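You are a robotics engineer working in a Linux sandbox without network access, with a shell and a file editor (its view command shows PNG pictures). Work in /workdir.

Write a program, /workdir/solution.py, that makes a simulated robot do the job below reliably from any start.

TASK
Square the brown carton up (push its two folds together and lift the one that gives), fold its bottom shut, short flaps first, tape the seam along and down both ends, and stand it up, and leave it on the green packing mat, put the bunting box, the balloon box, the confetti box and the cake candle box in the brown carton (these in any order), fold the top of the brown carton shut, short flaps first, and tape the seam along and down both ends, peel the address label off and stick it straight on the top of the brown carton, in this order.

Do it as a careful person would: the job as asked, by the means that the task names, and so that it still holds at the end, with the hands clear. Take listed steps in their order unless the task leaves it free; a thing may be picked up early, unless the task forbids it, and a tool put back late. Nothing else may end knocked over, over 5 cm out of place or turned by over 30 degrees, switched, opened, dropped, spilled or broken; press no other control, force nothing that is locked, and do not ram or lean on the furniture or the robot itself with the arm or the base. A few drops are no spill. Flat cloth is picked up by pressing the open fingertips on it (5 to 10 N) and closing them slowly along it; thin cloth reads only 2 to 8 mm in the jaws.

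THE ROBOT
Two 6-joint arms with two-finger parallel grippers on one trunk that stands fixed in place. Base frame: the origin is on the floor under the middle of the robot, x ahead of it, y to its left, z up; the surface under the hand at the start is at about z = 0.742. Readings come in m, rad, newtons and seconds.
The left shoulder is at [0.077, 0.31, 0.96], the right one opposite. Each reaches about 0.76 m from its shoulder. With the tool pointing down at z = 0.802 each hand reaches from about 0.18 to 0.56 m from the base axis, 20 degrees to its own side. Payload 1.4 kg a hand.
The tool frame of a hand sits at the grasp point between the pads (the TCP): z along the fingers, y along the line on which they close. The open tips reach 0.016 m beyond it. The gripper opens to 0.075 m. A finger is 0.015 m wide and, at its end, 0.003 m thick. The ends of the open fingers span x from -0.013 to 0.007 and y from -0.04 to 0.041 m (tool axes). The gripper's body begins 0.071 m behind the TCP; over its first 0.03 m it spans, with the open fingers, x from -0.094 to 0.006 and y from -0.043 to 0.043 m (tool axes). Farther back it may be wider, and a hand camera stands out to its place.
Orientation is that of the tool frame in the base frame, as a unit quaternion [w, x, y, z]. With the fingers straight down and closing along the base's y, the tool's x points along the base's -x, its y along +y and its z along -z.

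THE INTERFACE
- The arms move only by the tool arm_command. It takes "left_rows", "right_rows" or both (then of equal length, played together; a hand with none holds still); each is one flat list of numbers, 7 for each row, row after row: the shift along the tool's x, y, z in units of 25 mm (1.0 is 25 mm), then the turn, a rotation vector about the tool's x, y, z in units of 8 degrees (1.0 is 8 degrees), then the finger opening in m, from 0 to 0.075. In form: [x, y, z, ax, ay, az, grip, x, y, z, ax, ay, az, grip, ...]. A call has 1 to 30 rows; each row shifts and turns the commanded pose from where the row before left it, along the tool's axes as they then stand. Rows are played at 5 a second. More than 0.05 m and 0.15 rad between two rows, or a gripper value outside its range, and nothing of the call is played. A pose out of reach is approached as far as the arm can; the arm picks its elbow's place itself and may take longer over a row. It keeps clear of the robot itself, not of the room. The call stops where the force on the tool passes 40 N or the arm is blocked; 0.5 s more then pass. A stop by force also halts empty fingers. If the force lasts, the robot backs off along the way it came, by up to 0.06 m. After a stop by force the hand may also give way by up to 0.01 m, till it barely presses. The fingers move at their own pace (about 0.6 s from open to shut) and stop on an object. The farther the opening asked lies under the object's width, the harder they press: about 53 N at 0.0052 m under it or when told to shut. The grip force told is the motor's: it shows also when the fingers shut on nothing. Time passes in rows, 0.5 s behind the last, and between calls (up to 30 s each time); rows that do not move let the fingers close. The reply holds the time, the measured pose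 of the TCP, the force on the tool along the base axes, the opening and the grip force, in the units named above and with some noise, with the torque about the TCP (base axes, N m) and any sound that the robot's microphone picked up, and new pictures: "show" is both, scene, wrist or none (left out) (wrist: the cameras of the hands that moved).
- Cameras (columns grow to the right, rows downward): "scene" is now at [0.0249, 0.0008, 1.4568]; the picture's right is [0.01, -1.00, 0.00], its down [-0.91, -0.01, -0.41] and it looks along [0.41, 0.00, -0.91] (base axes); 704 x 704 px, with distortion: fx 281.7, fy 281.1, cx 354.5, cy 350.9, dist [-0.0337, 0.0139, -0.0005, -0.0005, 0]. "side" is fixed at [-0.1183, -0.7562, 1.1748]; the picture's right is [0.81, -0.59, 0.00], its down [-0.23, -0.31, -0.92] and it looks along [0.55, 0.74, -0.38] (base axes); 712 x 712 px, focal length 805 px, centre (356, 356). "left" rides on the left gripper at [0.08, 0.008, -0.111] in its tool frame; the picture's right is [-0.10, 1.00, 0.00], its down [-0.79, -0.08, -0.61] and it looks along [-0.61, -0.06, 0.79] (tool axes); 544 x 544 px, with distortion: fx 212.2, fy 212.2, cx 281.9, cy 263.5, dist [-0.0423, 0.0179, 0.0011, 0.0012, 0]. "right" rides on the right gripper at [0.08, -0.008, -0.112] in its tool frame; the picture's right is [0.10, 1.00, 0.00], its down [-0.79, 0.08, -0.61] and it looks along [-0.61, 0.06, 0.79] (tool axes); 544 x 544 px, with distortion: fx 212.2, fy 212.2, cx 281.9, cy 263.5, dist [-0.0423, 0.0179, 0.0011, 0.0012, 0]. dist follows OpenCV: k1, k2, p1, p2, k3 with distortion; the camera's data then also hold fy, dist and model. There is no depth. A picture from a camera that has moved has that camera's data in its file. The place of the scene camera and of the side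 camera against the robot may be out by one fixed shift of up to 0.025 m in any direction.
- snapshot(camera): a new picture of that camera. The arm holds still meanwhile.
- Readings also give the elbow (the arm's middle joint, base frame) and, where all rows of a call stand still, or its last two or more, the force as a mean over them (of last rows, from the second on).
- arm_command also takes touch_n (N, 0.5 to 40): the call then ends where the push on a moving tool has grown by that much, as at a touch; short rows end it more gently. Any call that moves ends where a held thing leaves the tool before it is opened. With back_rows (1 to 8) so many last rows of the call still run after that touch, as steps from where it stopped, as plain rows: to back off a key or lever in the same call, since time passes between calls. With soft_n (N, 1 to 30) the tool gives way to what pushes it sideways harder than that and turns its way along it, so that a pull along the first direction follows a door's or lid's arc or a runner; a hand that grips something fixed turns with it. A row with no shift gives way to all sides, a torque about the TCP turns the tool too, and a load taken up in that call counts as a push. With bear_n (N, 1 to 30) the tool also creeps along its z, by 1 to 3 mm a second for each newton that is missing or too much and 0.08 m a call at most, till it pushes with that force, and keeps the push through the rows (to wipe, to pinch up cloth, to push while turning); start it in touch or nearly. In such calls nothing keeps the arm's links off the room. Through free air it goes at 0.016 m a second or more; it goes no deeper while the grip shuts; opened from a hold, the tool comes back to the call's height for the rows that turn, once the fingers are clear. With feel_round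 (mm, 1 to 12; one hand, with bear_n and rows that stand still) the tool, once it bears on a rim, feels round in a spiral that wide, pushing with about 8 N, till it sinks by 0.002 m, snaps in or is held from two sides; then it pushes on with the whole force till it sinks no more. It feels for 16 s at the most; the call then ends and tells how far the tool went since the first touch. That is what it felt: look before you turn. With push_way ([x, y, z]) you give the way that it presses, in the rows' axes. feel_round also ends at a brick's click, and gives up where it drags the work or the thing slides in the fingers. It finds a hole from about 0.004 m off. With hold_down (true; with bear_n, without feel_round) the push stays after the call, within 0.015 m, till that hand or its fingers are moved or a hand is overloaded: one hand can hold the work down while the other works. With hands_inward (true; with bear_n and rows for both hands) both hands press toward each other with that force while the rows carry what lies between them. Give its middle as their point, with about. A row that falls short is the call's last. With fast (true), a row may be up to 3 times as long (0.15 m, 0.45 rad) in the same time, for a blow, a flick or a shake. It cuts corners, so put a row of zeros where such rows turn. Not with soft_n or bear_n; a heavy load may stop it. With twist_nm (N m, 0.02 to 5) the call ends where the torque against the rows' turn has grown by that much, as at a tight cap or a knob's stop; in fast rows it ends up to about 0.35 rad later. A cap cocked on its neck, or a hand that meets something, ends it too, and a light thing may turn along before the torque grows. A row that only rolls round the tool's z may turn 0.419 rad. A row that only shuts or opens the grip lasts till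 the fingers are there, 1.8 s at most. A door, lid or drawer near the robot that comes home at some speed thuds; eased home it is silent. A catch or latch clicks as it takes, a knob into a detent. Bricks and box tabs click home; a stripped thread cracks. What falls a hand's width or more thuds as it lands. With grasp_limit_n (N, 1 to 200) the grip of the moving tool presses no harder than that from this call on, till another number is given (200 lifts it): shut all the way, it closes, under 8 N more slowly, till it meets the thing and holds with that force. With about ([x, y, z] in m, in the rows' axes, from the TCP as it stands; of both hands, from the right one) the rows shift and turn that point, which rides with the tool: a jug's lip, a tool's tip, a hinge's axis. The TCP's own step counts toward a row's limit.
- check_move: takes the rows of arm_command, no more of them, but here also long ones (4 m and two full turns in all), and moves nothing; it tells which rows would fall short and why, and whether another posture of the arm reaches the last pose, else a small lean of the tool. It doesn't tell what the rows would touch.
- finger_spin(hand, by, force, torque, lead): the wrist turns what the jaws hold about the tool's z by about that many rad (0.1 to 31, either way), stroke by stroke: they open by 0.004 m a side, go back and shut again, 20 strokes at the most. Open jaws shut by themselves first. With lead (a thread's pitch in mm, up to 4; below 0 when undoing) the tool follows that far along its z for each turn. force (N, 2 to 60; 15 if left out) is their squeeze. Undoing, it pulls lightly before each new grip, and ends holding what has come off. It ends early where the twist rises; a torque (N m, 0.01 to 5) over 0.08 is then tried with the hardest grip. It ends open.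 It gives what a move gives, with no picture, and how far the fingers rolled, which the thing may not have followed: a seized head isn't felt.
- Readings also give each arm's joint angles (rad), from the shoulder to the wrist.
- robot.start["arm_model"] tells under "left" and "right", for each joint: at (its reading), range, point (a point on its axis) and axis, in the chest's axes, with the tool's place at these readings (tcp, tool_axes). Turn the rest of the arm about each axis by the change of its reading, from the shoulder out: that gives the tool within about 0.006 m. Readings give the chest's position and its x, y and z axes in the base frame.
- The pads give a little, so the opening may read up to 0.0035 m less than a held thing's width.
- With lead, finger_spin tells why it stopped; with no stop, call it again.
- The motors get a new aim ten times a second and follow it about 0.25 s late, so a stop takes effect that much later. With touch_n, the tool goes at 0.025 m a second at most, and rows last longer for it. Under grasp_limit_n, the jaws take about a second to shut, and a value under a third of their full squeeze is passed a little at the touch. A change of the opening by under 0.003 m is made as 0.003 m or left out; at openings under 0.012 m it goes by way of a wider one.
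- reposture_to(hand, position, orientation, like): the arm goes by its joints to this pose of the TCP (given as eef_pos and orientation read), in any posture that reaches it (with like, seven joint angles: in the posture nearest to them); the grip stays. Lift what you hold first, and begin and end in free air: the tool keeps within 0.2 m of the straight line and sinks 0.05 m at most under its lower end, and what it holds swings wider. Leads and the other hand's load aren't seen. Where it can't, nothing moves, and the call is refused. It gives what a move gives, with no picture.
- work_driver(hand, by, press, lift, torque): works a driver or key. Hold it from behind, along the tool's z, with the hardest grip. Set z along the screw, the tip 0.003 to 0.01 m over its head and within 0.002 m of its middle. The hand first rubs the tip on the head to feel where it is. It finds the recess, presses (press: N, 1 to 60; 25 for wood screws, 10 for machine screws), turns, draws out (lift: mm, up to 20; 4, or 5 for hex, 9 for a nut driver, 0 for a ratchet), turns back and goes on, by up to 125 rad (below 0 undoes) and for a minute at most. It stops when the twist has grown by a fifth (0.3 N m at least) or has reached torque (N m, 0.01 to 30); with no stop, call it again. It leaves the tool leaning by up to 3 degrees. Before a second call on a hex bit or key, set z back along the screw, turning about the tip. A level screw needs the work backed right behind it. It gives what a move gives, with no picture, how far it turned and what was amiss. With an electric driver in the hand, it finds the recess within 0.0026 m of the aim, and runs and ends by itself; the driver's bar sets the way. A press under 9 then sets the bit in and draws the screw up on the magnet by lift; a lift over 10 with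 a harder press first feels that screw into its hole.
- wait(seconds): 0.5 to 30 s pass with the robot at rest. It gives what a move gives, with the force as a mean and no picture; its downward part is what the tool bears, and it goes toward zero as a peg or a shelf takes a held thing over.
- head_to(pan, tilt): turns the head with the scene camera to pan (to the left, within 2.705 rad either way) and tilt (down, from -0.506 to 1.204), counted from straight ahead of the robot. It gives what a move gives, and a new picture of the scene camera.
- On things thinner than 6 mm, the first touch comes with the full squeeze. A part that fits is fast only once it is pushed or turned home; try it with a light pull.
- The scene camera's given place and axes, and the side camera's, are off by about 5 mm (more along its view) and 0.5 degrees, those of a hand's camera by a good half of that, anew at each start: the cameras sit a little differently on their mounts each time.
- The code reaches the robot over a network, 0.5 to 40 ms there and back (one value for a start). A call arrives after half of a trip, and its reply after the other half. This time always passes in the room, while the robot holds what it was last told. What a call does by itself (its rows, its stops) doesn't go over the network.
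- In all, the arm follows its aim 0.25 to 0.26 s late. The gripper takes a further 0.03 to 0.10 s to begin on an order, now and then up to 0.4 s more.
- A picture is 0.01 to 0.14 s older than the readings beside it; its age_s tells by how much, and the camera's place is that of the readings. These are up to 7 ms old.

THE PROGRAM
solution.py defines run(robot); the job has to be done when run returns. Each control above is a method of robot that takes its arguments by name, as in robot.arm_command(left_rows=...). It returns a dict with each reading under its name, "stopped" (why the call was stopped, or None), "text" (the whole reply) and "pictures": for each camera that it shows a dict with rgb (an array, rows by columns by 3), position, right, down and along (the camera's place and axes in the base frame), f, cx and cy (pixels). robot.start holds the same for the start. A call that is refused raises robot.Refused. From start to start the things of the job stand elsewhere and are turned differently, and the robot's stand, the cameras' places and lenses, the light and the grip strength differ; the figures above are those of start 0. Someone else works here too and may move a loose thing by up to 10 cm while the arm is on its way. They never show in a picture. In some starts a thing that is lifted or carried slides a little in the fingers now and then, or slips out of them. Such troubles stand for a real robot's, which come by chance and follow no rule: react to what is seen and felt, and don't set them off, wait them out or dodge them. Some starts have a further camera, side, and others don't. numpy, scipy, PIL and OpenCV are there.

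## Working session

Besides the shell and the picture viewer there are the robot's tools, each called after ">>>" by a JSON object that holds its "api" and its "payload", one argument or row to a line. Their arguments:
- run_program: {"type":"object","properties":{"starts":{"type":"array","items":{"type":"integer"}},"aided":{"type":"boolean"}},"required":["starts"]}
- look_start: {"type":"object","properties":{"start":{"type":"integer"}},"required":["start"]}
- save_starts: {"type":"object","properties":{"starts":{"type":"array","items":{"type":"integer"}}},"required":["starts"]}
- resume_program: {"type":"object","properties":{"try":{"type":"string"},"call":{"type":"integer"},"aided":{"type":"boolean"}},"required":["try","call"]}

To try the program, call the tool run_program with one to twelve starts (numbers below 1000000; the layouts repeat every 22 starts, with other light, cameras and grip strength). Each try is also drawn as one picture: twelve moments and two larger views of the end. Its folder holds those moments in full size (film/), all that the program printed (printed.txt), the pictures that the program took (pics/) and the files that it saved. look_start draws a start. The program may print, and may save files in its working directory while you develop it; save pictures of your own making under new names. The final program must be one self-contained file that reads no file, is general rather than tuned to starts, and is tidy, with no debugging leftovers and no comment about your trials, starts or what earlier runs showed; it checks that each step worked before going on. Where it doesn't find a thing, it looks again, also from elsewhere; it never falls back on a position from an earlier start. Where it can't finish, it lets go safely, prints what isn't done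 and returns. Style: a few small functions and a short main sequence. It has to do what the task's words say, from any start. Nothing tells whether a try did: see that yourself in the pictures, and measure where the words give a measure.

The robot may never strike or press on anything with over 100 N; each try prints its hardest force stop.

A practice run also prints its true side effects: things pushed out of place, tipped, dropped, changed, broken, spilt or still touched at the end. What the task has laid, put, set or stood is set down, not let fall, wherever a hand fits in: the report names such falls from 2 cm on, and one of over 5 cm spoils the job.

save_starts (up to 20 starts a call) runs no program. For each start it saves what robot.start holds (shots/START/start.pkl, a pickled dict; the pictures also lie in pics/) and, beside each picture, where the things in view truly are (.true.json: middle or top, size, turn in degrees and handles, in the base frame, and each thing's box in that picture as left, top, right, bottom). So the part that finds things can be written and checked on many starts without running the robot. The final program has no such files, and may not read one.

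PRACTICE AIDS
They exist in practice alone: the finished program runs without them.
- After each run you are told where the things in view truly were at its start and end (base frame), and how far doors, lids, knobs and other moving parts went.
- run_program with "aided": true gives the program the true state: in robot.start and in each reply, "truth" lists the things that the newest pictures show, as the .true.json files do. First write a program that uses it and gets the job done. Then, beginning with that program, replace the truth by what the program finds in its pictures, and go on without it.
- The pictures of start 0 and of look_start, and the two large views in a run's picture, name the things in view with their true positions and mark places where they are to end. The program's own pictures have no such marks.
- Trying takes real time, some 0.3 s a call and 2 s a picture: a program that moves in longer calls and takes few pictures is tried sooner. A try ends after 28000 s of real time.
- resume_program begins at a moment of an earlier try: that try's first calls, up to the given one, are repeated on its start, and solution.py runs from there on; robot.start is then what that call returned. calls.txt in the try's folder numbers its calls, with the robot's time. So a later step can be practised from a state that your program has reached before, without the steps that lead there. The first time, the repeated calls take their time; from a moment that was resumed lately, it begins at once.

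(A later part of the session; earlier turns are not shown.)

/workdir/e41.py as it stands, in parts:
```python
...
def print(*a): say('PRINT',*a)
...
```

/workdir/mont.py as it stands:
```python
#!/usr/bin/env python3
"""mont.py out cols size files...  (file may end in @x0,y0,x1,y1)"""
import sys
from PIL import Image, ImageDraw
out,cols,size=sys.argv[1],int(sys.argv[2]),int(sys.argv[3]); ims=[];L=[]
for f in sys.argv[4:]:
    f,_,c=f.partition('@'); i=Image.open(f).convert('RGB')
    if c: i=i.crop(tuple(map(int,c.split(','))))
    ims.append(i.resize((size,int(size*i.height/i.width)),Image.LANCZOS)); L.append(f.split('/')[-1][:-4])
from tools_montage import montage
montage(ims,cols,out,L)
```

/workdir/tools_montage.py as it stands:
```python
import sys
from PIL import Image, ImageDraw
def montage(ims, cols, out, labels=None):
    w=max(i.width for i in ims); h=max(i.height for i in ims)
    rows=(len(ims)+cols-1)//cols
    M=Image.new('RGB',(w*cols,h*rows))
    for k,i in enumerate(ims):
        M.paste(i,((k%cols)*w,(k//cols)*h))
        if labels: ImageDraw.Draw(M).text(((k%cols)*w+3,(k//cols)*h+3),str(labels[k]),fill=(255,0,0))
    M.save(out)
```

```bash
cd /workdir; cat src/b_cam.py src/f_see.py
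```

```text
# ---------------------------------------------------------------- cameras

class Camera:
    """One picture, its colours balanced on the table, with the place it was taken from."""

    def __init__(self, shot):
        self.rgb = shot["rgb"]
        self.p = np.array(shot["position"], float)
        self.R = Rotation.from_matrix(np.column_stack([shot["right"], shot["down"], shot["along"]])).as_matrix()
        self.f, self.c = V(shot["f"], shot.get("fy", shot["f"])), V(shot["cx"], shot["cy"])
        self.k = np.array(shot.get("dist", [0] * 5), float)
        some = self.rgb[::4, ::4].reshape(-1, 3).astype(np.float32)
        grey = some[(np.ptp(some, axis=1) < 0.45 * some.mean(1)) & (some.max(1) < 252)]
        white = np.median(grey[grey.min(1) >= np.percentile(grey.min(1), 85)], 0)
        self.image = self.rgb.astype(np.float32) / white

    def pixel(self, P):
        Q = (np.asarray(P, float) - self.p) @ self.R
        depth = np.maximum(Q[..., 2], 1e-3)
        x, y = np.clip(Q[..., 0] / depth, -3, 3), np.clip(Q[..., 1] / depth, -3, 3)
        k, r = self.k, x * x + y * y
        g = 1 + r * (k[0] + r * (k[1] + r * k[4]))
        return np.stack([x * g + 2 * k[2] * x * y + k[3] * (r + 2 * x * x),
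                         y * g + k[2] * (r + 2 * y * y) + 2 * k[3] * x * y], -1) * self.f + self.c

    def ray(self, uv):
        uv = np.asarray(uv, float)
        K = np.array([[self.f[0], 0, self.c[0]], [0, self.f[1], self.c[1]], [0, 0, 1]])
        xy = cv2.undistortPoints(uv.reshape(-1, 1, 2), K, self.k).reshape(uv.shape)
        return np.concatenate([xy, np.ones(xy.shape[:-1] + (1,))], -1) @ self.R.T

    def on_level(self, uv, z):
        d = self.ray(uv)
        return self.p + d * ((z - self.p[2]) / d[..., 2:])

    def moved(self, x, pivot):
        cam, R = copy.copy(self), rot(x[3:6])
        cam.R, cam.p = R @ self.R, pivot + R @ (self.p - pivot) + x[:3]
        return cam


def sample(image, uv):
    """The image's values at these pixels; nan outside it."""
    flat = uv.reshape(len(uv), -1, 2).astype(np.float32)
    out = cv2.remap(image, flat[..., 0], flat[..., 1], cv2.INTER_LINEAR, borderValue=(np.nan,) * 4)
    return out.reshape(uv.shape[:-1] + image.shape[2:])


# ---------------------------------------------------------------- the mat as a measuring grid

MAT, MAT_TOP, TABLE_TOP = V(0.16, 0.22), 0.742, 0.74


def mat_green(image):
    r, g, b = np.moveaxis(cv2.blur(image, (3, 3)), -1, 0)
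    return (g > 1.2 * r) & (g > 0.98 * b) & (b > 0.92 * r) & (g > 0.14) & (g < 0.75)


def mat_marks(step=0.0125):
    """Points on the mat's printed lines and on its rim, their normals, and which are on the rim."""
    xs, ys = np.arange(-0.1375, 0.14, step), np.arange(-0.1875, 0.19, step)
    marks = [(x, y, 0, 1, 0) for y in np.arange(-4, 5) * 0.05 for x in xs if abs(x % 0.05 - 0.025) > 0.006]
    marks += [(x, y, 1, 0, 0) for x in np.arange(-2.5, 3) * 0.05 for y in ys if abs(wrap(y, 0.05)) > 0.006]
    for s in (1, -1):
        marks += [(x, s * MAT[1], 0, s, 1) for x in np.arange(-0.15, 0.151, step)]
        marks += [(s * MAT[0], y, s, 0, 1) for y in np.arange(-0.2125, 0.213, step)]
    m = np.array(marks)
    return m[:, :2] @ [X, Y], m[:, 2:4] @ [X, Y], m[:, 4] > 0


def rough_mat_fit(cam, mat, pivot, green, spread):
    """The shift and turn of the camera that bring green inside the mat's rim and white outside it."""
    white = cv2.erode((cam.image.min(2) > 0.7).astype(np.uint8), np.ones((7, 7)))

    def rays(mask):
        d = cam.ray(np.argwhere(mask[::5, ::5] > 0)[:, ::-1] * 5.0) if mask[::5, ::5].any() else np.zeros((0, 3))
        d = d[d[:, 2] < -0.3]
        P = cam.p + d * ((mat[2] - cam.p[2]) / d[:, 2:]) - mat
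        return d[(abs(P[:, :2]) < MAT + 0.08).all(1)]

    inside, outside = rays(cv2.erode(green, np.ones((3, 3)))), rays(white)
    d, sign = np.vstack([inside, outside]), np.r_[np.ones(len(inside)), -np.ones(len(outside))]

    def misfit(x):
        p, e = cam.moved(x, pivot).p, d @ rot(x[3:]).T
        P = p + e * ((mat[2] - p[2]) / e[:, 2:]) - mat
        return np.r_[np.maximum(0, sign * (abs(P[:, :2]) - MAT).max(1) + 0.003) / 0.008, 2 * x / spread]

    return least_squares(misfit, np.zeros(6), loss="cauchy", x_scale=spread, max_nfev=25).x


def fit_to_mat(cam, mat, pivot, spread, rough=False):
    """The shift and turn about pivot that put the camera where the mat's lines say, with its covariance."""
    marks, normals, rim = mat_marks()
    green, light = mat_green(cam.image).astype(np.float32), np.ascontiguousarray(cam.image[..., 0])
    x = rough_mat_fit(cam, mat, pivot, green, spread) if rough else np.zeros(6)
    for reach in (0.018, 0.012, 0.007, 0.005):
        now, t, k = cam.moved(x, pivot), np.arange(-reach - 0.006, reach + 0.00601, 0.0005), 12
        uv = now.pixel(mat + marks[:, None] + normals[:, None] * t[:, None])
        lum, on = cv2.blur(sample(light, uv), (3, 1)), sample(green, uv) > 0.5
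        before, after = lum[:, :-2 * k], lum[:, 2 * k:]
        line = (lum[:, k:-k] - np.maximum(before, after)) * (on[:, :-2 * k] & on[:, 2 * k:])
        edge = (lum[:, k + 2:2 - k] - lum[:, k - 2:-k - 2]) * (on[:, :-2 * k] & (after > 0.6)) * 1.5
        score = cv2.blur(np.nan_to_num(np.where(rim[:, None], edge, line)), (3, 1))
        best = score.argmax(1)
        i = np.flatnonzero((score.max(1) > 0.06) & (best > 0) & (best < score.shape[1] - 1)
                           & ((mat + marks - now.p) @ now.R[:, 2] > 0.04))
        if len(i) < 30:
            return None
        a, b, c = (score[i, best[i] + n] for n in (-1, 0, 1))
        found = t[best[i] + k] + 0.00025 * (a - c) / np.minimum(a - 2 * b + c, -1e-6)
        d = (mat + marks[i] + normals[i] * found[:, None] - now.p) @ now.R
        weight = np.minimum(np.linalg.norm(uv[i, -1] - uv[i, 0], axis=1) / np.ptp(t), 1200) / (100 * reach)

        def misfit(x):
            there = cam.moved(x, pivot)
            e = d @ there.R.T
            P = there.p + e * ((mat[2] - there.p[2]) / e[:, 2:]) - mat
            return np.r_[((P - marks[i]) * normals[i]).sum(1) * weight, x / spread]

        fit = least_squares(misfit, x, loss="cauchy", x_scale=spread)
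        x = fit.x
    return (x, np.linalg.inv(fit.jac.T @ fit.jac)) if np.median(abs(fit.fun[:-6])) < 0.8 else None


# ---------------------------------------------------------------- fitting models to a picture

HUES = {"carton": (15, 41, 0.2), "red": (345, 372, 0.42), "bunting box": (315, 350, 0.14), "cake candle box": (200, 240, 0.25),
        "balloon box": (85, 142, 0.18), "confetti box": (43, 62, 0.35), "mat": (146, 178, 0.22)}
EDGES = np.array([a + (b - a) * np.linspace(0, 1, 13)[:, None] for a, b in product(CORNERS, CORNERS) if (b - a).sum() == abs(b - a).sum() == 2])


class View:
    """What a picture shows of colours and edges, but for the parts that the given balls hide."""

    def __init__(self, cam, hiding=()):
        self.cam, hidden = cam, np.zeros(cam.image.shape[:2], np.uint8)
        self.hue, self.strength, self.light = cv2.split(cv2.cvtColor(cv2.GaussianBlur(cam.image, (0, 0), 0.6), cv2.COLOR_RGB2HSV))
        for *p, radius in hiding:
            depth = (p - cam.p) @ cam.R[:, 2]
            if depth > 0.15:
                cv2.circle(hidden, cam.pixel(p).astype(int).tolist(), int(cam.f[0] * (radius + 0.012) / depth * 1.2), 1, -1)
        self.dark = (self.light < 0.53) & (self.strength < np.where(abs(self.hue - 235) < 45, 0.38, 0.15))
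        self.bare = hidden == 0
        shade = np.log(cv2.GaussianBlur(cam.image, (0, 0), 0.7) + 0.1)
        steep = np.hypot(cv2.Sobel(shade, -1, 1, 0), cv2.Sobel(shade, -1, 0, 1)).mean(2) / 8
        self.shade = shade.mean(2)
        self.edges = (steep / (steep + 0.08) - 0.2).astype(np.float32) * self.bare

    def coloured(self, name):
        if name == "dark":
            return self.dark & self.bare
        low, high, least = HUES[name]
        return ((self.hue - low) % 360 < high - low) & (self.strength > least) & ~self.dark & self.bare

    def patch(self, name, zone):
        """The convex outline, filled, of the largest patch of this colour within the zone, or None."""
        mask = self.coloured(name) & zone
        count, parts = cv2.connectedComponents(cv2.morphologyEx(mask.astype(np.uint8), cv2.MORPH_CLOSE, np.ones((5, 5))))
        sizes = np.bincount(parts[mask], minlength=count + 1)
        if sizes.max() < 40:
            return None
        outline = cv2.convexHull(cv2.findNonZero((parts == sizes.argmax()).astype(np.uint8)))
        return cv2.fillConvexPoly(np.zeros(mask.shape, np.uint8), outline, 1) > 0

    def votes(self, mask, unknown=False):
        return (np.where(mask, 1, -1) * (self.bare & ~(unknown & ~mask))).astype(np.float32)

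    def cover(self, votes, solids):
        """The sum of the votes under the outlines of these convex solids."""
        outlines = [cv2.convexHull((self.cam.pixel(points) * 16).clip(-1e5, 1e5).astype(np.int32)) for points in solids]
        every = np.vstack(outlines)[:, 0] // 16
        (left, top), (right, bottom) = np.maximum(every.min(0) - 1, 0), every.max(0).clip(0) + 3
        votes = votes[top:bottom, left:right]
        canvas = np.zeros(votes.shape, np.uint8)
        for outline in outlines if votes.size else ():
            cv2.fillConvexPoly(canvas, outline - np.int32([left, top]) * 16, 255, cv2.LINE_AA, 4)
        return float((canvas * votes).sum()) / 255

    def agreement(self, mask, solids):
        """The share that the mask and the outlines of these solids have in common, dark parts left aside."""
        votes = self.votes(mask, self.dark)
        return self.cover(np.maximum(votes, 0), solids) / max(1, (votes > 0).sum() - self.cover(np.minimum(votes, 0), solids))

    def along_edges(self, blocks):
        """How well the edges of these blocks, as far as they don't hide each other, lie on the picture's edges."""
        P = np.concatenate([block.points(EDGES[block.half[abs(EDGES[:, 0] - EDGES[:, 1]).argmax(1)] > 0.005]) for block in blocks])
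        uv, rays = self.cam.pixel(P), ((P[:, 1:] + P[:, :-1]) / 2 - self.cam.p).reshape(-1, 3)
        seen = np.ones(len(rays), bool)
        for block in blocks:
            d, eye = block.R.T @ rays.T + 1e-9, ((self.cam.p - block.p) @ block.R)[:, None]
            middle, half = -eye / d, block.half[:, None] / abs(d)
            enter = (middle - half).max(0)
            seen &= (enter > (middle + half).min(0)) | (enter > 0.999)
        values = np.nan_to_num(sample(self.edges, (uv[:, 1:] + uv[:, :-1]) / 2)) * np.linalg.norm(np.diff(uv, axis=1), axis=2)
        return float(values.ravel() @ seen)

    def fluting(self, flap):
        """How much the picture flickers along the flap's free edge, where the card's flutes show."""
        shades = sample(self.shade, self.cam.pixel(flap.points(Y + np.linspace(-0.9, 0.9, int(flap.half[0] / 0.002))[:, None] * X)))
        steps = np.nan_to_num(abs(np.diff(shades)))
        return float((steps / (steps + 0.08)).sum())

    def match(self, votes, blocks, weight=4):
        return self.cover(votes, [block.points(CORNERS) for block in blocks]) + weight * self.along_edges(blocks)


def search(score, spread, rounds=24, count=40):
    """The numbers, within some spreads of zero, that score best: each round draws new ones round the last round's best."""
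    chance, mean, cov = np.random.default_rng(0), np.zeros(len(spread)), np.diag(np.square(spread))
    for _ in range(rounds):
        tries = np.vstack([mean, chance.multivariate_normal(mean, cov, count)])
        best = tries[np.argsort([-score(x) for x in tries])[:count // 5]]
        mean, cov = best.mean(0), 0.6 * cov + 0.4 * (best - mean).T @ (best - mean) / len(best)
    return mean


def best_place(view, mask, height, score, yaws):
    """The point at this height and the axes that score best, starting from the middle of the mask."""
    p = view.cam.on_level(np.argwhere(mask).mean(0)[::-1], height)
    yaw = max(yaws * DEG, key=lambda yaw: score(p, rot(yaw * Z)))
    x = search(lambda x: score(p + (x[0], x[1], 0), rot((yaw + x[2]) * Z)), (0.008, 0.008, 0.12), 16, 30)
    return p + (x[0], x[1], 0), rot((yaw + x[2]) * Z)


# ---------------------------------------------------------------- finding the things

BOXES = {"cake candle box": V(0.085, 0.045, 0.022), "bunting box": V(0.1, 0.052, 0.03),
         "balloon box": V(0.08, 0.05, 0.036), "confetti box": V(0.07, 0.05, 0.035)}
FEEDER, LABEL, GUN_SIZE = V(0.118, 0.12, 0.075), V(0.114, 0.076), V(0.307, 0.125, 0.058)
BOARD_LEAN = 28 * DEG
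RING = np.array([(np.cos(a), np.sin(a), z) for a in np.arange(20) * np.pi / 10 for z in (-1, 1)])
GUN_PARTS = (CORNERS * (0.0624, 0.009, 0.013) + (-0.088, -0.0146, 0.0046), RING * (0.034, 0.034, 0) + (0.0363, 0.0106, 0.0264),
             RING * (0.0536, 0.0536, 0.024) + (0.0363, 0.0106, 0.0033))


class Gun(Block):
    """The tape gun on its side: x from the handle to the nose, y toward the roll."""

    def __init__(self, p, R):
        super().__init__(p, R, GUN_SIZE / 2)
        self.parts = [Block(p + R @ middle, R, half) for middle, half in (
            ((-0.088, -0.0175, 0), (0.066, 0.02, 0.022)), ((0.036, 0.01, 0), (0.054, 0.054, 0.029)), ((0.11, -0.035, 0), (0.045, 0.028, 0.029)))]

    def clearance(self, balls):
        return min(part.clearance(balls) for part in self.parts)


def table_zone(cam, mat, low=(-0.22, -0.66), high=(0.42, 0.66)):
    """The pixels that show this part of the table."""
    rows, columns = cam.image.shape[:2]
    rays = cam.ray(np.stack(np.meshgrid(np.arange(2.0, columns, 4), np.arange(2.0, rows, 4)), -1))
    P = (cam.p + rays * (mat[2] - cam.p[2]) / np.minimum(rays[..., 2:], -1e-3) - mat)[..., :2]
    return cv2.resize(((P > low) & (P < high)).all(2).astype(np.uint8), (columns, rows), interpolation=cv2.INTER_NEAREST) > 0


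def find_mat(cam):
    """The middle of the mat's top, going by the camera's given place, or None."""
    mask = View(cam).coloured("mat") & table_zone(cam, V(0.5, 0, TABLE_TOP), (-0.3, -0.45), (0.35, 0.45))
    P = cam.on_level(np.argwhere(cv2.erode(mask.astype(np.uint8), np.ones((2, 2))))[:, ::-1] - 0.5, MAT_TOP) if mask.sum() > 800 else []
    return np.percentile(P, (0.5, 99.5), axis=0).mean(0) if len(P) > 300 else None


def find_block(view, colour, size, zone, yaws=np.arange(-90, 90, 15), more=lambda block: []):
    """The block of this size and colour that lies on the table, or None; more gives further blocks that show their edges with it."""
    mask = view.patch(colour, zone)
    if mask is None:
        return None
    votes = view.votes(mask, view.dark)

    def score(p, R):
        block = Block(p, R, size / 2)
        return view.cover(votes, [block.points(CORNERS)]) + 4 * view.along_edges([block, *more(block)])

    block = Block(*best_place(view, mask, TABLE_TOP + size[2] / 2, score, yaws), size / 2)
    return block if view.agreement(mask, [block.points(CORNERS)]) > 0.5 else None


def label_on(feeder):
    return Block(feeder.points(V(-0.44, 0, 1.01)), feeder.R, V(*LABEL / 2, 0.0002))


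def find_feeder(view, zone):
    """The label feeder, its x along the label from the end that stands out, or None."""
    return find_block(view, "dark", FEEDER, zone, np.arange(-180, 180, 4), lambda feeder: [label_on(feeder)])


def reds_in(view, zone):
    return cv2.morphologyEx((view.coloured("red") & zone).astype(np.uint8), cv2.MORPH_OPEN, np.ones((3, 3))) > 0


def find_gun(view, zone):
    """The gun as it lies on its side, found by its red handle and hub and its roll of tape, or None."""
    red, origin = reds_in(view, zone), V(-0.03, -0.003, 0.012)
    if red.sum() < 100:
        return None
    reds, wholes = view.votes(view.coloured("red"), view.dark), view.votes(view.coloured("red") | view.coloured("carton"), view.dark)

    def score(p, R):
        handle, hub, roll = [p + (points - origin) @ R.T for points in GUN_PARTS]
        return view.cover(reds, [handle, hub]) + view.cover(wholes, [handle, roll])

    p, R = best_place(view, red, TABLE_TOP + GUN_SIZE[2] / 2 + origin[2], score, np.arange(-180, 180, 12))
    return Gun(p - R @ origin, R) if score(p, R) > 1.5 * red.sum() else None


def find_board(view, mat):
    """The board that leans behind the mat, placed by its brown drawings; without them, the room where it could be."""
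    brown = view.coloured("carton") & (view.strength > 0.27)
    _, parts, stats, _ = cv2.connectedComponentsWithStats(brown.astype(np.uint8))
    elsewhere = np.unique(parts[~table_zone(view.cam, mat, (0.165, -0.42), (1.2, 0.5)) | cv2.dilate(view.coloured("red").astype(np.uint8), np.ones((5, 5))) > 0])
    pixels = np.argwhere(~np.isin(parts, elsewhere) & (stats[parts, cv2.CC_STAT_AREA] > 30))[:, ::-1] * 1.0
    R, foot, width = rot(BOARD_LEAN * Y), mat + V(0.175, 0, 0), 0.26
    if len(pixels) > 300:
        foot[0] = np.percentile(view.cam.on_level(pixels, TABLE_TOP + 0.017)[:, 0], 0.5) - 0.012
        rays = view.cam.ray(pixels)
        across = view.cam.p[1] + rays[:, 1] * ((foot - view.cam.p) @ R[:, 0]) / (rays @ R[:, 0])
        foot[1], width = np.percentile(across, (1, 99)).mean(), 0.22
    return Block(foot + R @ V(0.01, 0, 0.15), R, V(0.01, width, 0.15))


def loose_flaps(carton):
    """The flaps whose angle a picture has to tell."""
    if abs(carton.R[2, 1]) < 0.5:
        return [(carton.facing(Z), TOP if carton.rigid else BOTTOM)]
    return [] if carton.shut(carton.upper) else [(wall, carton.upper) for wall in WALLS]


def fit_carton(view, votes, guess):
    """The carton near guess that fits the picture best, and its score."""
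    flaps, near, skewing = loose_flaps(guess), (guess.near, guess.upper), not guess.rigid
    trust = np.r_[0.14, [0.2] * len(flaps)]

    def varied(x):
        bent = {key: min(guess.flaps[key] + angle, (77 if key[0] in ("front", "back") else 91) * DEG) for key, angle in zip(flaps, x[4:])}
        carton = guess.but(skew=max(guess.skew + x[3] * skewing, 2 * DEG), flaps={**guess.flaps, **bent})
        return carton.placed(V(*(guess.middle[:2] + x[:2]), carton.middle[2]), rot(x[2] * Z) @ guess.R)

    def score(x):
        carton = varied(x)
        flutes = view.fluting(carton.flap(*near)) if len(flaps) > 1 else 0
        return view.match(votes, carton.blocks()) + 18 * flutes - 20 * np.log1p(np.square(x[3:] / trust)).sum()

    x = search(score, np.r_[0.009, 0.009, 0.05, trust], 14, 40)
    for n, key in enumerate(flaps):
        x = max([x] + [np.where(np.arange(len(x)) == 4 + n, angle - guess.flaps[key], x) for angle in np.arange(-40, 91, 3) * DEG], key=score)
    x = x + search(lambda step: score(x + step), np.r_[0.003, 0.003, 0.02, trust / 2.5], 16, 40)
    return varied(x), score(x)
```

```bash
cd /workdir; ls runs/088_start10/pics | grep side | tr '\n' ' ' | cut -c1-2000 | sed 's/_side.json//g; s/[0-9]*_side.png//g'; sed -n 166,178p runs/088_start10/log.txt | cut -c1-160; grep -n snap runs/088_start10/trace.txt | grep heard | cut -c1-220
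```

```text
000  051  070  091  109  121  130  138  149  157  165  182  194  216  220  231  242  245  254  259  265  277  286  293  313  322  325  328  334  345  353  363  379  396  414  433  443  464  469  479  488  492  501  506  512  524  533  540  559  564  570  583  592  599  619  624  630  643  652  659  679  688  696  702  709  712  721  724  727  733  736  756  
[474] long in L [0.472 0.045 0.86 ] [-0.  1.  5.] R [ 0.435 -0.072  0.856] [-1. -0. 20.] C [0.55, -0.036, 0.794] y-80.0 t90 bB=90 bT=90 fB=90 fT=88 lB=90 lT=90 
[479] C [0.55, -0.036, 0.794] y-80.0 t90 bB=90 bT=90 fB=90 fT=90 lB=90 lT=90 lwall=87 rT=90 rwall=87
     guess d [2 1 0] yaw 0.6 skew 0.6 flaps [] | fit d [2 0 0] yaw -0.2 skew 0.6 flaps [] misfit 0.004
> tape
   wrist gun 0.82 False
   gun: aim 3 read 5 true centre 5 handle 6 roller~4 f 1
   [493] text: heard: snap, rip, rip
   gun: aim 3 read 3 true centre 5 handle 7 roller~3 f 6
   gun: aim 3 read 3 true centre 4 handle 6 roller~3 f 6
   strip False [{'rip'}, {'rip'}, {'rip'}, {'rip'}, {'snap', 'rip'}] last z -56
   [515] text: heard: snap
[526] C [0.55, -0.036, 0.794] y-80.0 t90
     guess d [ 2 -1  0] yaw 0.1 skew 0.0 flaps [] | fit d [ 0 -1  0] yaw -0.0 skew 0.0 flaps [] misfit 0.003
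269:269 546s close/seal/tape rows21 | R tip [ 490    0 1175] f [ 2  1 -4] o 0.0220 roller s 3 x 9 z 70 rise 66 tq 0.17 tilt 0.6 yaw 0.1 heard: snap
493:493 1068s close/seal/tape rows11 | R tip [ 513 -180 1046] f [ 0 -1 -5] o 0.0220 roller s -90 x 4 z 15 rise 93 tq 0.10 tilt 1.1 yaw 2.9 heard: snap, rip, rip
511:511 1100s seal/tape/stretch rows6 | R tip [447 223 887] f [ 0  4 -4] o 0.0220 roller s 115 x 3 z -56 rise 21 tq 0.61 tilt -0.5 yaw -0.8 heard: rip, snap, rip
515:515 1112s close/seal/tape rows21 | R tip [ 487   -2 1099] f [ 1  1 -4] o 0.0220 roller s 1 x 7 z 69 rise 65 tq 0.20 tilt -0.0 yaw 0.1 heard: snap
552:552 1188s close/seal/tape rows11 | R tip [ 519 -181 1046] f [ 1  0 -6] o 0.0220 roller s -91 x 10 z 15 rise 93 tq 0.09 tilt 1.1 yaw 2.7 heard: snap, rip, rip
570:570 1220s seal/tape/stretch rows6 | R tip [452 222 886] f [-2  2 -3] o 0.0220 roller s 113 x 9 z -58 rise 21 tq 0.72 tilt -0.4 yaw -0.2 heard: rip, snap, rip
574:574 1232s close/seal/tape rows21 | R tip [ 493   -2 1099] f [ 2  1 -5] o 0.0220 roller s 1 x 14 z 69 rise 66 tq 0.19 tilt 0.3 yaw 0.4 heard: snap
612:612 1308s close/seal/tape rows11 | R tip [ 507 -183 1046] f [ 0 -1 -6] o 0.0220 roller s -93 x -4 z 15 rise 93 tq 0.08 tilt 1.1 yaw 3.0 heard: snap, rip, rip
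630:630 1340s seal/tape/stretch rows6 | R tip [438 221 887] f [-2  1 -3] o 0.0220 roller s 114 x -5 z -57 rise 21 tq 0.66 tilt -0.4 yaw 0.1 heard: rip, snap, rip
634:634 1352s close/seal/tape rows21 | R tip [ 478   -5 1099] f [ 1  1 -4] o 0.0220 roller s 0 x -2 z 69 rise 65 tq 0.21 tilt 0.2 yaw 0.2 heard: snap
```

```bash
cd /workdir; P=runs/088_start10/pics; python3 - <<'E'
from PIL import Image
im=Image.open('/workdir/runs/088_start10/pics/540_side.png'); print(im.size)
E
./mont.py /tmp/m.png 3 450 $P/345_side.png@220,200,520,500 $P/559_side.png@220,200,520,500 $P/756_side.png@220,200,520,500
```

```text
(712, 712)
```

View /tmp/m.png

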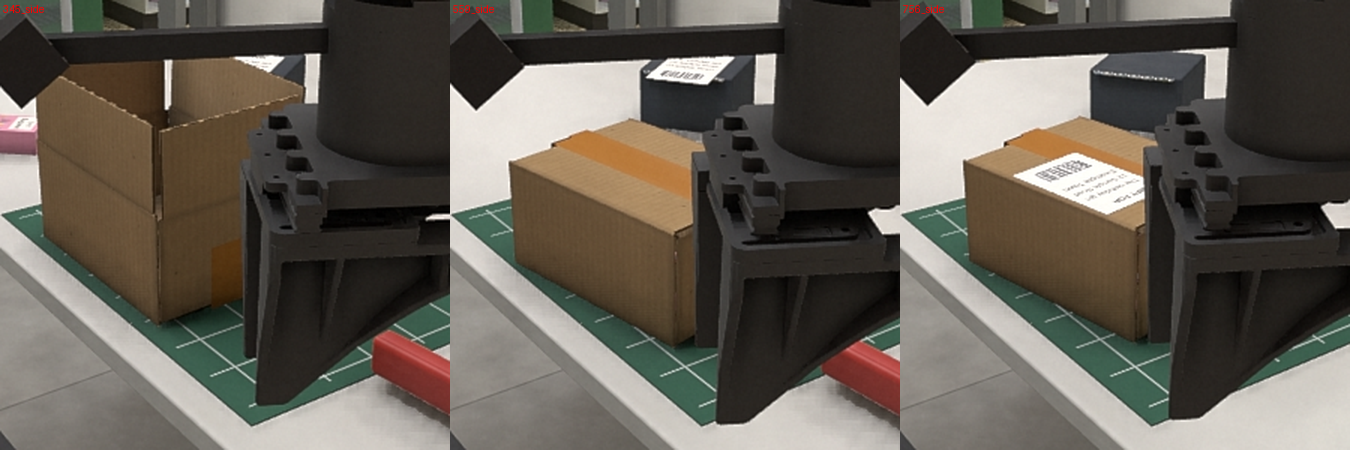

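```bash
cd /workdir; P=runs/088_start10/pics; ./mont.py /tmp/m.png 3 450 $P/533_side.png@220,200,560,540 $P/540_side.png@220,200,560,540 $P/727_side.png@220,200,560,540; sed -n 215,240p runs/088_start10/log.txt | cut -c1-220
```

```text
> put_label
   label 0.018 [15. 25.] [ 0.561 -0.828 -0.   ] J6@0 0.020 | 
[656] peeled L [0.685 0.221 0.94 ] [ 1. -1. -2.] R [ 0.203 -0.507  0.992] [0. 0. 1.] C [0.55, -0.036, 0.794] y-80.0 t90 bB=90 bT=90 fB=90 fT=90 lB=90 lT=90 lwall=87 rT=90
   label share 0.06
[664] laid L [ 0.427 -0.005  0.865] [-0. -0.  2.] R [ 0.203 -0.507  0.992] [ 0. -1.  0.] C [0.55, -0.036, 0.794] y-80.0 t90 bB=90 bT=90 fB=90 fT=90 lB=90 lT=90 lwall=87 rT=90 rwall=87
[670] away L [0.42  0.04  0.891] [ 1. -0. -0.] R [ 0.436 -0.089  0.863] [ 1. -1.  6.] C [0.55, -0.036, 0.794] y-80.0 t90 bB=90 bT=90 fB=90 fT=90 lB=90 lT=90 lwall=87 rT=90 rwall=87
[676] C [0.561, -0.102, 0.794] y-72.0 t90
     guess d [-14  77   0] yaw -9.0 skew 0.0 flaps [] | fit d [3 0 0] yaw -0.0 skew 0.0 flaps [] misfit 0.137
[679] C [0.561, -0.102, 0.794] y-72.0 t90
     guess d [3 0 0] yaw 0.1 skew 0.0 flaps [] | fit d [ 3 -1  0] yaw -0.0 skew 0.0 flaps [] misfit 0.004
== cp 35 call 679
   confirm 0.006
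[689] squeezed L [ 0.443 -0.018  0.824] [-3. 12. -2.] R [ 0.514 -0.241  0.823] [  5. -12.   2.] C [0.563, -0.104, 0.795] y-73.0 t90 bB=90 bT=90 fB=90 fT=90 lB=90 lT=90 lwall=87 rT=90 rwall=87
[692] hanging L [ 0.444 -0.018  0.824] [-4. 13. -2.] R [ 0.514 -0.241  0.823] [  5. -13.  -1.] C [0.563, -0.104, 0.795] y-73.0 t90 bB=90 bT=90 fB=90 fT=90 lB=90 lT=90 lwall=87 rT=90 rwall=87
[695] down L [0.445 0.063 0.823] [-2. 11. -0.] R [ 0.494 -0.164  0.823] [  4. -12.   2.] C [0.556, -0.031, 0.795] y-78.0 t90 bB=90 bT=90 fB=90 fT=90 lB=90 lT=90 lwall=87 rT=90 rwall=87
[700] C [0.556, -0.03, 0.794] y-78.0 t90
     guess d [ 2 -1  0] yaw 2.5 skew 0.0 flaps [] | fit d [3 0 0] yaw -0.0 skew 0.0 flaps [] misfit 0.090
[703] C [0.556, -0.03, 0.794] y-78.0 t90
     guess d [3 0 0] yaw 0.1 skew 0.0 flaps [] | fit d [3 0 0] yaw -0.0 skew 0.0 flaps [] misfit 0.005
== cp 36 call 703
   label share 0.89
== cp 37 call 704
> move_gun
   wrist gun 0.50 False
   refind gun (np.float64(0.6853004852556924), array([ 0.692, -0.427,  0.769])) (np.float64(0.8534304493424588), array([ 0.681, -0.427,  0.769]))
[723] 
```

View /tmp/m.png

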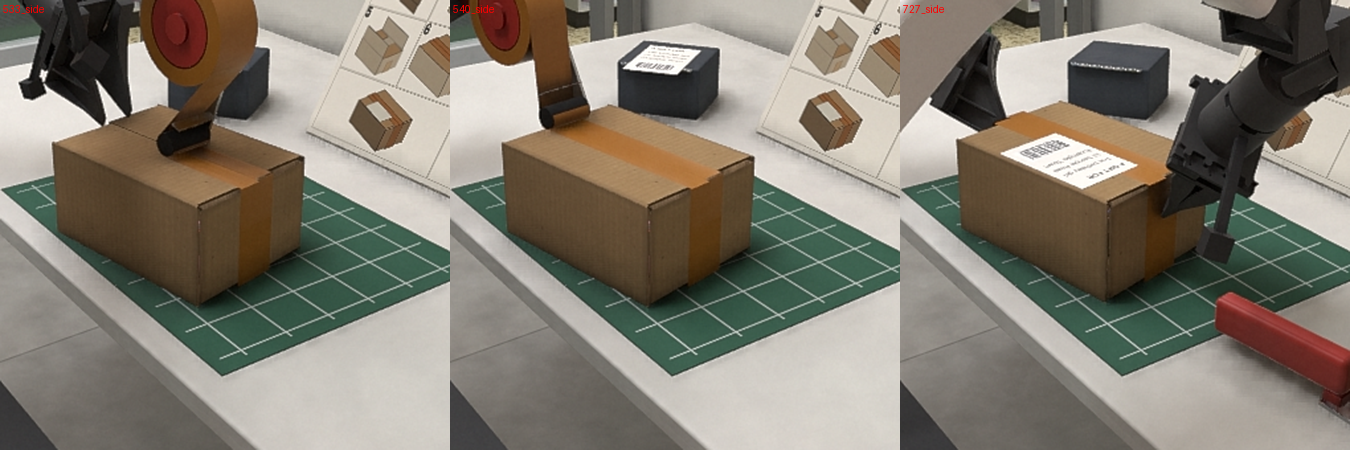

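```bash
cd /workdir; grep -n -A14 "> stow confetti" runs/088_start9/log.txt | cut -c1-200 | head -40; grep "stow" runs/088_start9/trace.txt | grep -v "take_box\|reach_for\|travel\|settle\|confirm" | cut -c1-150 | head -30; grep -n "> stow" runs/088_start9/log.txt
```

```text
144:> stow confetti box
145-   stow confetti box 0.005 blk2/ball12@4 -0.000, blk9/ball14@4 0.000, blk13/ball32@4 0.001 | 
146-   wrist confetti box 0.91 [ 1. -0.  0.]
147-   confirm 0.023
148-PRINT the confetti box doesn't go down: looking again
149-!! trouble the confetti box doesn't go down ['fill', 'g', 'stow']
150-   refind confetti box False (np.float64(0.7977499168820583), array([ 0.392, -0.469,  0.757]))
151-[437] C [0.548, 0.004, 0.794] y-92.0 t90
152-     guess d [ 3 -1  0] yaw 0.8 skew 0.0 flaps [-1, 0, 0, 0] | fit d [2 1 0] yaw 0.0 skew 0.0 flaps [0, 0, 0, 0] misfit 0.031
153-== cp 27 call 437
154-> slide
155-   confirm 0.023
156-[447] C [0.541, 0.006, 0.794] y-90.0 t90
157-     guess d [ 1 -3  0] yaw -0.4 skew 0.0 flaps [0, 0, 0, 1] | fit d [1 1 0] yaw 0.0 skew 0.0 flaps [0, 0, 0, 0] misfit 0.026
158-== cp 28 call 447
159:> stow confetti box
160-   stow confetti box 0.005 blk2/ball12@4 -0.000, blk9/ball14@4 0.000, blk13/ball32@4 0.001 | 
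161-   wrist confetti box 0.92 [1. 0. 0.]
162-   confirm 0.014
163-PRINT the confetti box doesn't go down: looking again
164-!! trouble the confetti box doesn't go down ['fill', 'g', 'stow']
165-   refind confetti box False (np.float64(0.8148404841684765), array([ 0.39 , -0.464,  0.757]))
166-[473] C [0.541, 0.006, 0.794] y-90.0 t90
167-     guess d [1 1 0] yaw 0.1 skew 0.0 flaps [1, 0, 0, 0] | fit d [1 1 0] yaw 0.0 skew 0.0 flaps [0, 0, 0, 0] misfit 0.027
168-== cp 29 call 473
169:> stow confetti box
170-   stow confetti box 0.005 blk2/ball12@4 -0.000, blk9/ball14@4 0.000, blk13/ball32@4 0.001 | 
171-   wrist confetti box 0.92 [1. 0. 0.]
172-   confirm 0.014
173-PRINT the confetti box doesn't go down: looking again
174-!! trouble the confetti box doesn't go down ['fill', 'g', 'stow']
175-   refind confetti box False (np.float64(0.786179557193144), array([ 0.388, -0.458,  0.757]))
176-[501] C [0.541, 0.006, 0.794] y-90.0 t90
177-     guess d [1 1 0] yaw 0.1 skew 0.0 flaps [-1, 0, 0, 0] | fit d [1 2 0] yaw 0.0 skew 0.0 flaps [0, 0, 0, 0] misfit 0.030
178-== cp 30 call 501
179:> stow confetti box
180-   stow confetti box 0.005 blk2/ball12@4 -0.000, blk9/ball14@4 0.000, blk13/ball32@4 0.001 | 
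181-   wrist confetti box 0.89 [0. 0. 0.]
182-   confirm 0.018
183-PRINT the confetti box doesn't go down: looking again
370 762s fill/stow rows15 | L tip [503 -77 760] f [-1  1  0] o 0.0437 
371 763s fill/stow/grip rows2 | L tip [503 -77 760] f [0 0 0] o 0.0507 
372 766s fill/stow rows12 | L tip [470 -77 951] f [ 0  0 -1] o 0.0507 
390 803s fill/stow rows19 | L tip [443 -84 767] f [-3  1  2] o 0.0510 
391 804s fill/stow/grip rows2 | L tip [444 -85 768] f [-1  1  0] o 0.0580 
392 807s fill/stow rows12 | L tip [474 -82 962] f [-3  1 -1] o 0.0580 
407 851s fill/stow rows16 | R tip [505  77 772] f [-3 -2  1] o 0.0489 
408 852s fill/stow/grip rows2 | R tip [505  77 772] f [-2 -1  1] o 0.0559 
409 855s fill/stow rows12 | R tip [474  79 966] f [-1 -1 -1] o 0.0559 
424 901s fill/stow rows20 | R tip [465  95 788] f [-2 -7 17] o 0.0491 
460 997s fill/stow rows20 | R tip [456  95 785] f [-3 -7 15] o 0.0494 
487 1061s fill/stow rows20 | R tip [455  97 789] f [-2 -8 16] o 0.0491 
513 1121s fill/stow rows20 | R tip [455  97 785] f [-2 -5 12] o 0.0494 
537 1182s fill/stow rows20 | R tip [444  90 769] f [-1 -1  0] o 0.0489 
538 1183s fill/stow/grip rows2 | R tip [444  91 768] f [-1 -1  0] o 0.0559 
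539 1186s fill/stow rows12 | R tip [466  88 961] f [-2 -1 -1] o 0.0559 
123:> stow cake candle box
130:> stow bunting box
137:> stow balloon box
144:> stow confetti box
159:> stow confetti box
169:> stow confetti box
179:> stow confetti box
189:> stow confetti box
```

```bash
cd /workdir; sed -n '/> upend/,$p' runs/088_start12/log.txt | cut -c1-230 | head -70
```

```text
> upend
   choose right -2.055 [ 0.127  0.988 -0.091] [-0.841  0.156  0.517] J4@12 -2.055, J6@4 0.017, J5@6 0.020
   confirm 0.003
[146] C [0.398, -0.071, 0.868] y-74.0 t90
     guess d [-9 -5  0] yaw -0.5 skew 0.9 flaps [-1, 0, 1, -1] | fit d [ 0 -1  0] yaw 0.4 skew 0.0 flaps [0, -1, 0, 0] misfit 0.013
== cp 11 call 146
> fold_right
   confirm 0.015
PRINT a move of the right hand is out of reach: looking again
!! trouble a move of the right hand is out of reach ['<lambda>', 'close', 'g', 'fold_right', 'stroke', 'move', 'move']
[162] C [0.392, -0.051, 0.868] y-76.0 t90
     guess d [  6 -23   0] yaw 1.5 skew -2.8 flaps [-1, -30, -3, -1] | fit d [ 1 -2  0] yaw 0.0 skew 0.0 flaps [0, 0, 0, 0] misfit 0.008
== cp 12 call 162
> spread
   confirm 0.005
[171] spread L [ 0.348 -0.011  0.968] [1. 1. 4.] R [ 0.579 -0.066  0.981] [-0.  0.  2.] C [0.391, -0.051, 0.868] y-75.0 t88 bB=-43 fB=-30 fT=-1 lwall=78 rB=30 rwall=78
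[180] C [0.393, -0.049, 0.868] y-75.0 t90
     guess d [ 0 -3  0] yaw -0.6 skew 0.9 flaps [-1, 1, 17, 0] | fit d [1 0 0] yaw -0.0 skew 0.0 flaps [0, 0, 0, 0] misfit 0.005
== cp 13 call 180
> slide
   confirm 0.004
[190] C [0.388, -0.067, 0.868] y-74.0 t90
     guess d [  2 -10   0] yaw -0.7 skew 0.1 flaps [-1, -1, 3, 2] | fit d [ 1 -1  0] yaw 0.0 skew 0.0 flaps [0, 0, 0, 0] misfit 0.009
== cp 14 call 190
> fold_right
   confirm 0.009
[209] C [0.388, -0.066, 0.868] y-74.0 t90
     guess d [  2 -11   0] yaw 0.3 skew -7.2 flaps [0, 8, 6, -4] | fit d [-1  5  0] yaw -0.0 skew 0.0 flaps [0, 0, 0, 0] misfit 0.006
== cp 15 call 209
> fold_left
[215] braced L [0.2   0.501 0.991] [-1. -0.  1.] R [ 0.452 -0.137  0.904] [-2. -0.  3.] C [0.389, -0.066, 0.868] y-75.0 t90 bB=-32 bT=1 fB=-10 lwall=87 rB=122
[225] C [0.39, -0.07, 0.868] y-74.0 t90
     guess d [-3  7  0] yaw -1.2 skew -0.5 flaps [0, -9, 1, 6] | fit d [0 2 0] yaw -0.0 skew 0.0 flaps [0, 0, 0, 0] misfit 0.004
== cp 16 call 225
> tuck
   confirm 0.004
   choose right 0.004 [ 0.508  0.151 -0.848] [-0.813 -0.241 -0.53 ] blk0/ball31@1 0.004, blk10/ball9@1 0.004, blk2/ball31@1 0.005
[235] pressed L [0.357 0.013 0.974] [-0.  2. -0.] R [ 0.481 -0.045  0.917] [2. 0. 6.] C [0.39, -0.069, 0.868] y-74.0 t90 bB=-32 bT=1 fB=-10 lB=104 lwall=87 rB=103 rwall=87
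[238] tucked L [0.411 0.028 0.95 ] [-4. -4.  9.] R [ 0.486 -0.048  0.912] [ 5.  4. -6.] C [0.378, -0.075, 0.88] y-77.0 t93 bB=-32 bT=-4 fB=60 lB=112 lwall=92 rB=115 rwall=92
[246] C [0.361, -0.04, 0.868] y-89.0 t90 rwall=87
     guess d [27 -8  1] yaw 15.8 skew -0.9 flaps [8, -11, 1, -19] | fit d [1 0 1] yaw -0.3 skew 0.2 flaps [0, 0, 0, 0] misfit 0.004
== cp 17 call 246
> slide
   choose left -0.979 [-0.313 -0.822 -0.475] [-0.464  0.569 -0.679] J4@0 -0.979
   choose right -1.797 [-0.464  0.569 -0.679] [-0.313 -0.822 -0.475] J4@8 -1.797
PRINT neither hand has room: looking again
!! trouble neither hand has room ['<lambda>', 'close', 'g', 'slide', 'take_near_flap', 'take_flap', 'choose_hand']
[248] C [0.361, -0.04, 0.868] y-89.0 t90
     guess d [1 0 0] yaw 0.1 skew 0.0 flaps [-1, 0, -1, -2] | fit d [1 0 0] yaw -0.0 skew 0.0 flaps [0, 0, 0, 0] misfit 0.004
== cp 18 call 248
> slide
   choose left -1.006 [-0.32  -0.822 -0.471] [-0.471  0.57  -0.673] J4@0 -1.006
   choose right -1.803 [-0.471  0.57  -0.673] [-0.32  -0.822 -0.471] J4@8 -1.803
PRINT neither hand has room: looking again
!! trouble neither hand has room ['<lambda>', 'close', 'g', 'slide', 'take_near_flap', 'take_flap', 'choose_hand']
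[250] C [0.361, -0.04, 0.868] y-89.0 t90
     guess d [1 0 0] yaw -0.1 skew -0.0 flaps [0, -1, -2, -1] | fit d [1 0 0] yaw -0.0 skew 0.0 flaps [0, 0, 0, 0] misfit 0.004
== cp 19 call 250
> slide
   choose left -0.988 [-0.315 -0.822 -0.474] [-0.467  0.569 -0.677] J4@0 -0.988
   choose right -1.799 [-0.467  0.569 -0.677] [-0.315 -0.822 -0.474] J4@8 -1.799
PRINT neither hand has room: looking again
!! trouble neither hand has room ['<lambda>', 'close', 'g', 'slide', 'take_near_flap', 'take_flap', 'choose_hand']
[252] C [0.361, -0.04, 0.868] y-89.0 t90
     guess d [1 0 0] yaw 0.0 skew -0.2 flaps [1, 0, -3, -1] | fit d [2 0 0] yaw -0.0 skew 0.0 flaps [0, 0, 0, 0] misfit 0.005
== cp 20 call 252
> slide
   choose left -0.970 [-0.31  -0.822 -0.478] [-0.458  0.57  -0.682] J4@0 -0.970
   choose right -1.793 [-0.458  0.57  -0.682] [-0.31  -0.822 -0.478] J4@8 -1.793
PRINT neither hand has room: looking again
```

```bash
cd /workdir; P=runs/088_start9/pics; grep -n "scene" runs/088_start9/trace.txt | awk -F: '$1>405 && $1<545' | cut -c1-60 | tr '\n' ';'; ls $P | grep scene.png | tr '\n' ' ' | sed 's/_scene.png//g'; tail -12 runs/088_start9/calls.txt | cut -c1-150 | head -3
```

```text
406:406 0s stow/confirm/head_view snapshot scene ;411:411 0s see/head_view snapshot scene ;423:423 0s stow/confirm/head_view snapshot scene ;436:436 0s see/head_view snapshot scene ;439:439 0s take_flap/confirm/head_view snapshot scene ;446:446 0s see/head_view snapshot scene ;459:459 0s stow/confirm/head_view snapshot scene ;472:472 0s see/head_view snapshot scene ;486:486 0s stow/confirm/head_view snapshot scene ;500:500 0s see/head_view snapshot scene ;512:512 0s stow/confirm/head_view snapshot scene ;524:524 0s see/head_view snapshot scene ;536:536 0s stow/confirm/head_view snapshot scene ;541:541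 0s see/head_view snapshot scene ;544:544 0s take_flap/confirm/head_view snapshot scene ;000 002 036 055 075 080 093 097 105 118 124 137 143 146 154 164 170 188 191 199 202 220 227 236 239 246 249 259 262 269 276 280 293 302 309 329 331 336 340 343 346 350 353 361 364 371 374 381 389 402 407 422 427 439 444 456 469 472 479 492 505 519 533 545 557 569 574 577 584 587 605 612 621 624 633 636 643 650 654 667 676 683 702 709 713 730 749 756 760 773 782 789 808 810 817 821 824 833 840 844 847 850 854 856 864 869 872 878 883 885 886 888 889 891 892 849 1836.4 s arm_command
850 1836.5 s snapshot
851 1853.7 s snapshot
```

```bash
cd /workdir; P=runs/088_start9/pics; ./mont.py /tmp/m.png 4 340 $P/427_scene.png@270,210,450,390 $P/444_scene.png@270,210,450,390 $P/469_scene.png@270,210,450,390 $P/557_scene.png@270,210,450,390 $P/574_scene.png@270,210,450,390 runs/088_start10/pics/$(ls runs/088_start10/pics | grep scene.png | awk -F_ '$1>432' | head -1)@270,210,450,390; for n in 444 469; do python3 -c "
import json,glob
for f in glob.glob('$P/${n}_scene*json'): print(f)
"; done; grep -i "balloon\|bunting\|candle\|confetti" runs/088_start9/*.txt | grep -v "^runs/088_start9/log" | head
```

```text
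runs/088_start9/pics/444_scene.json
runs/088_start9/pics/469_scene.json
```

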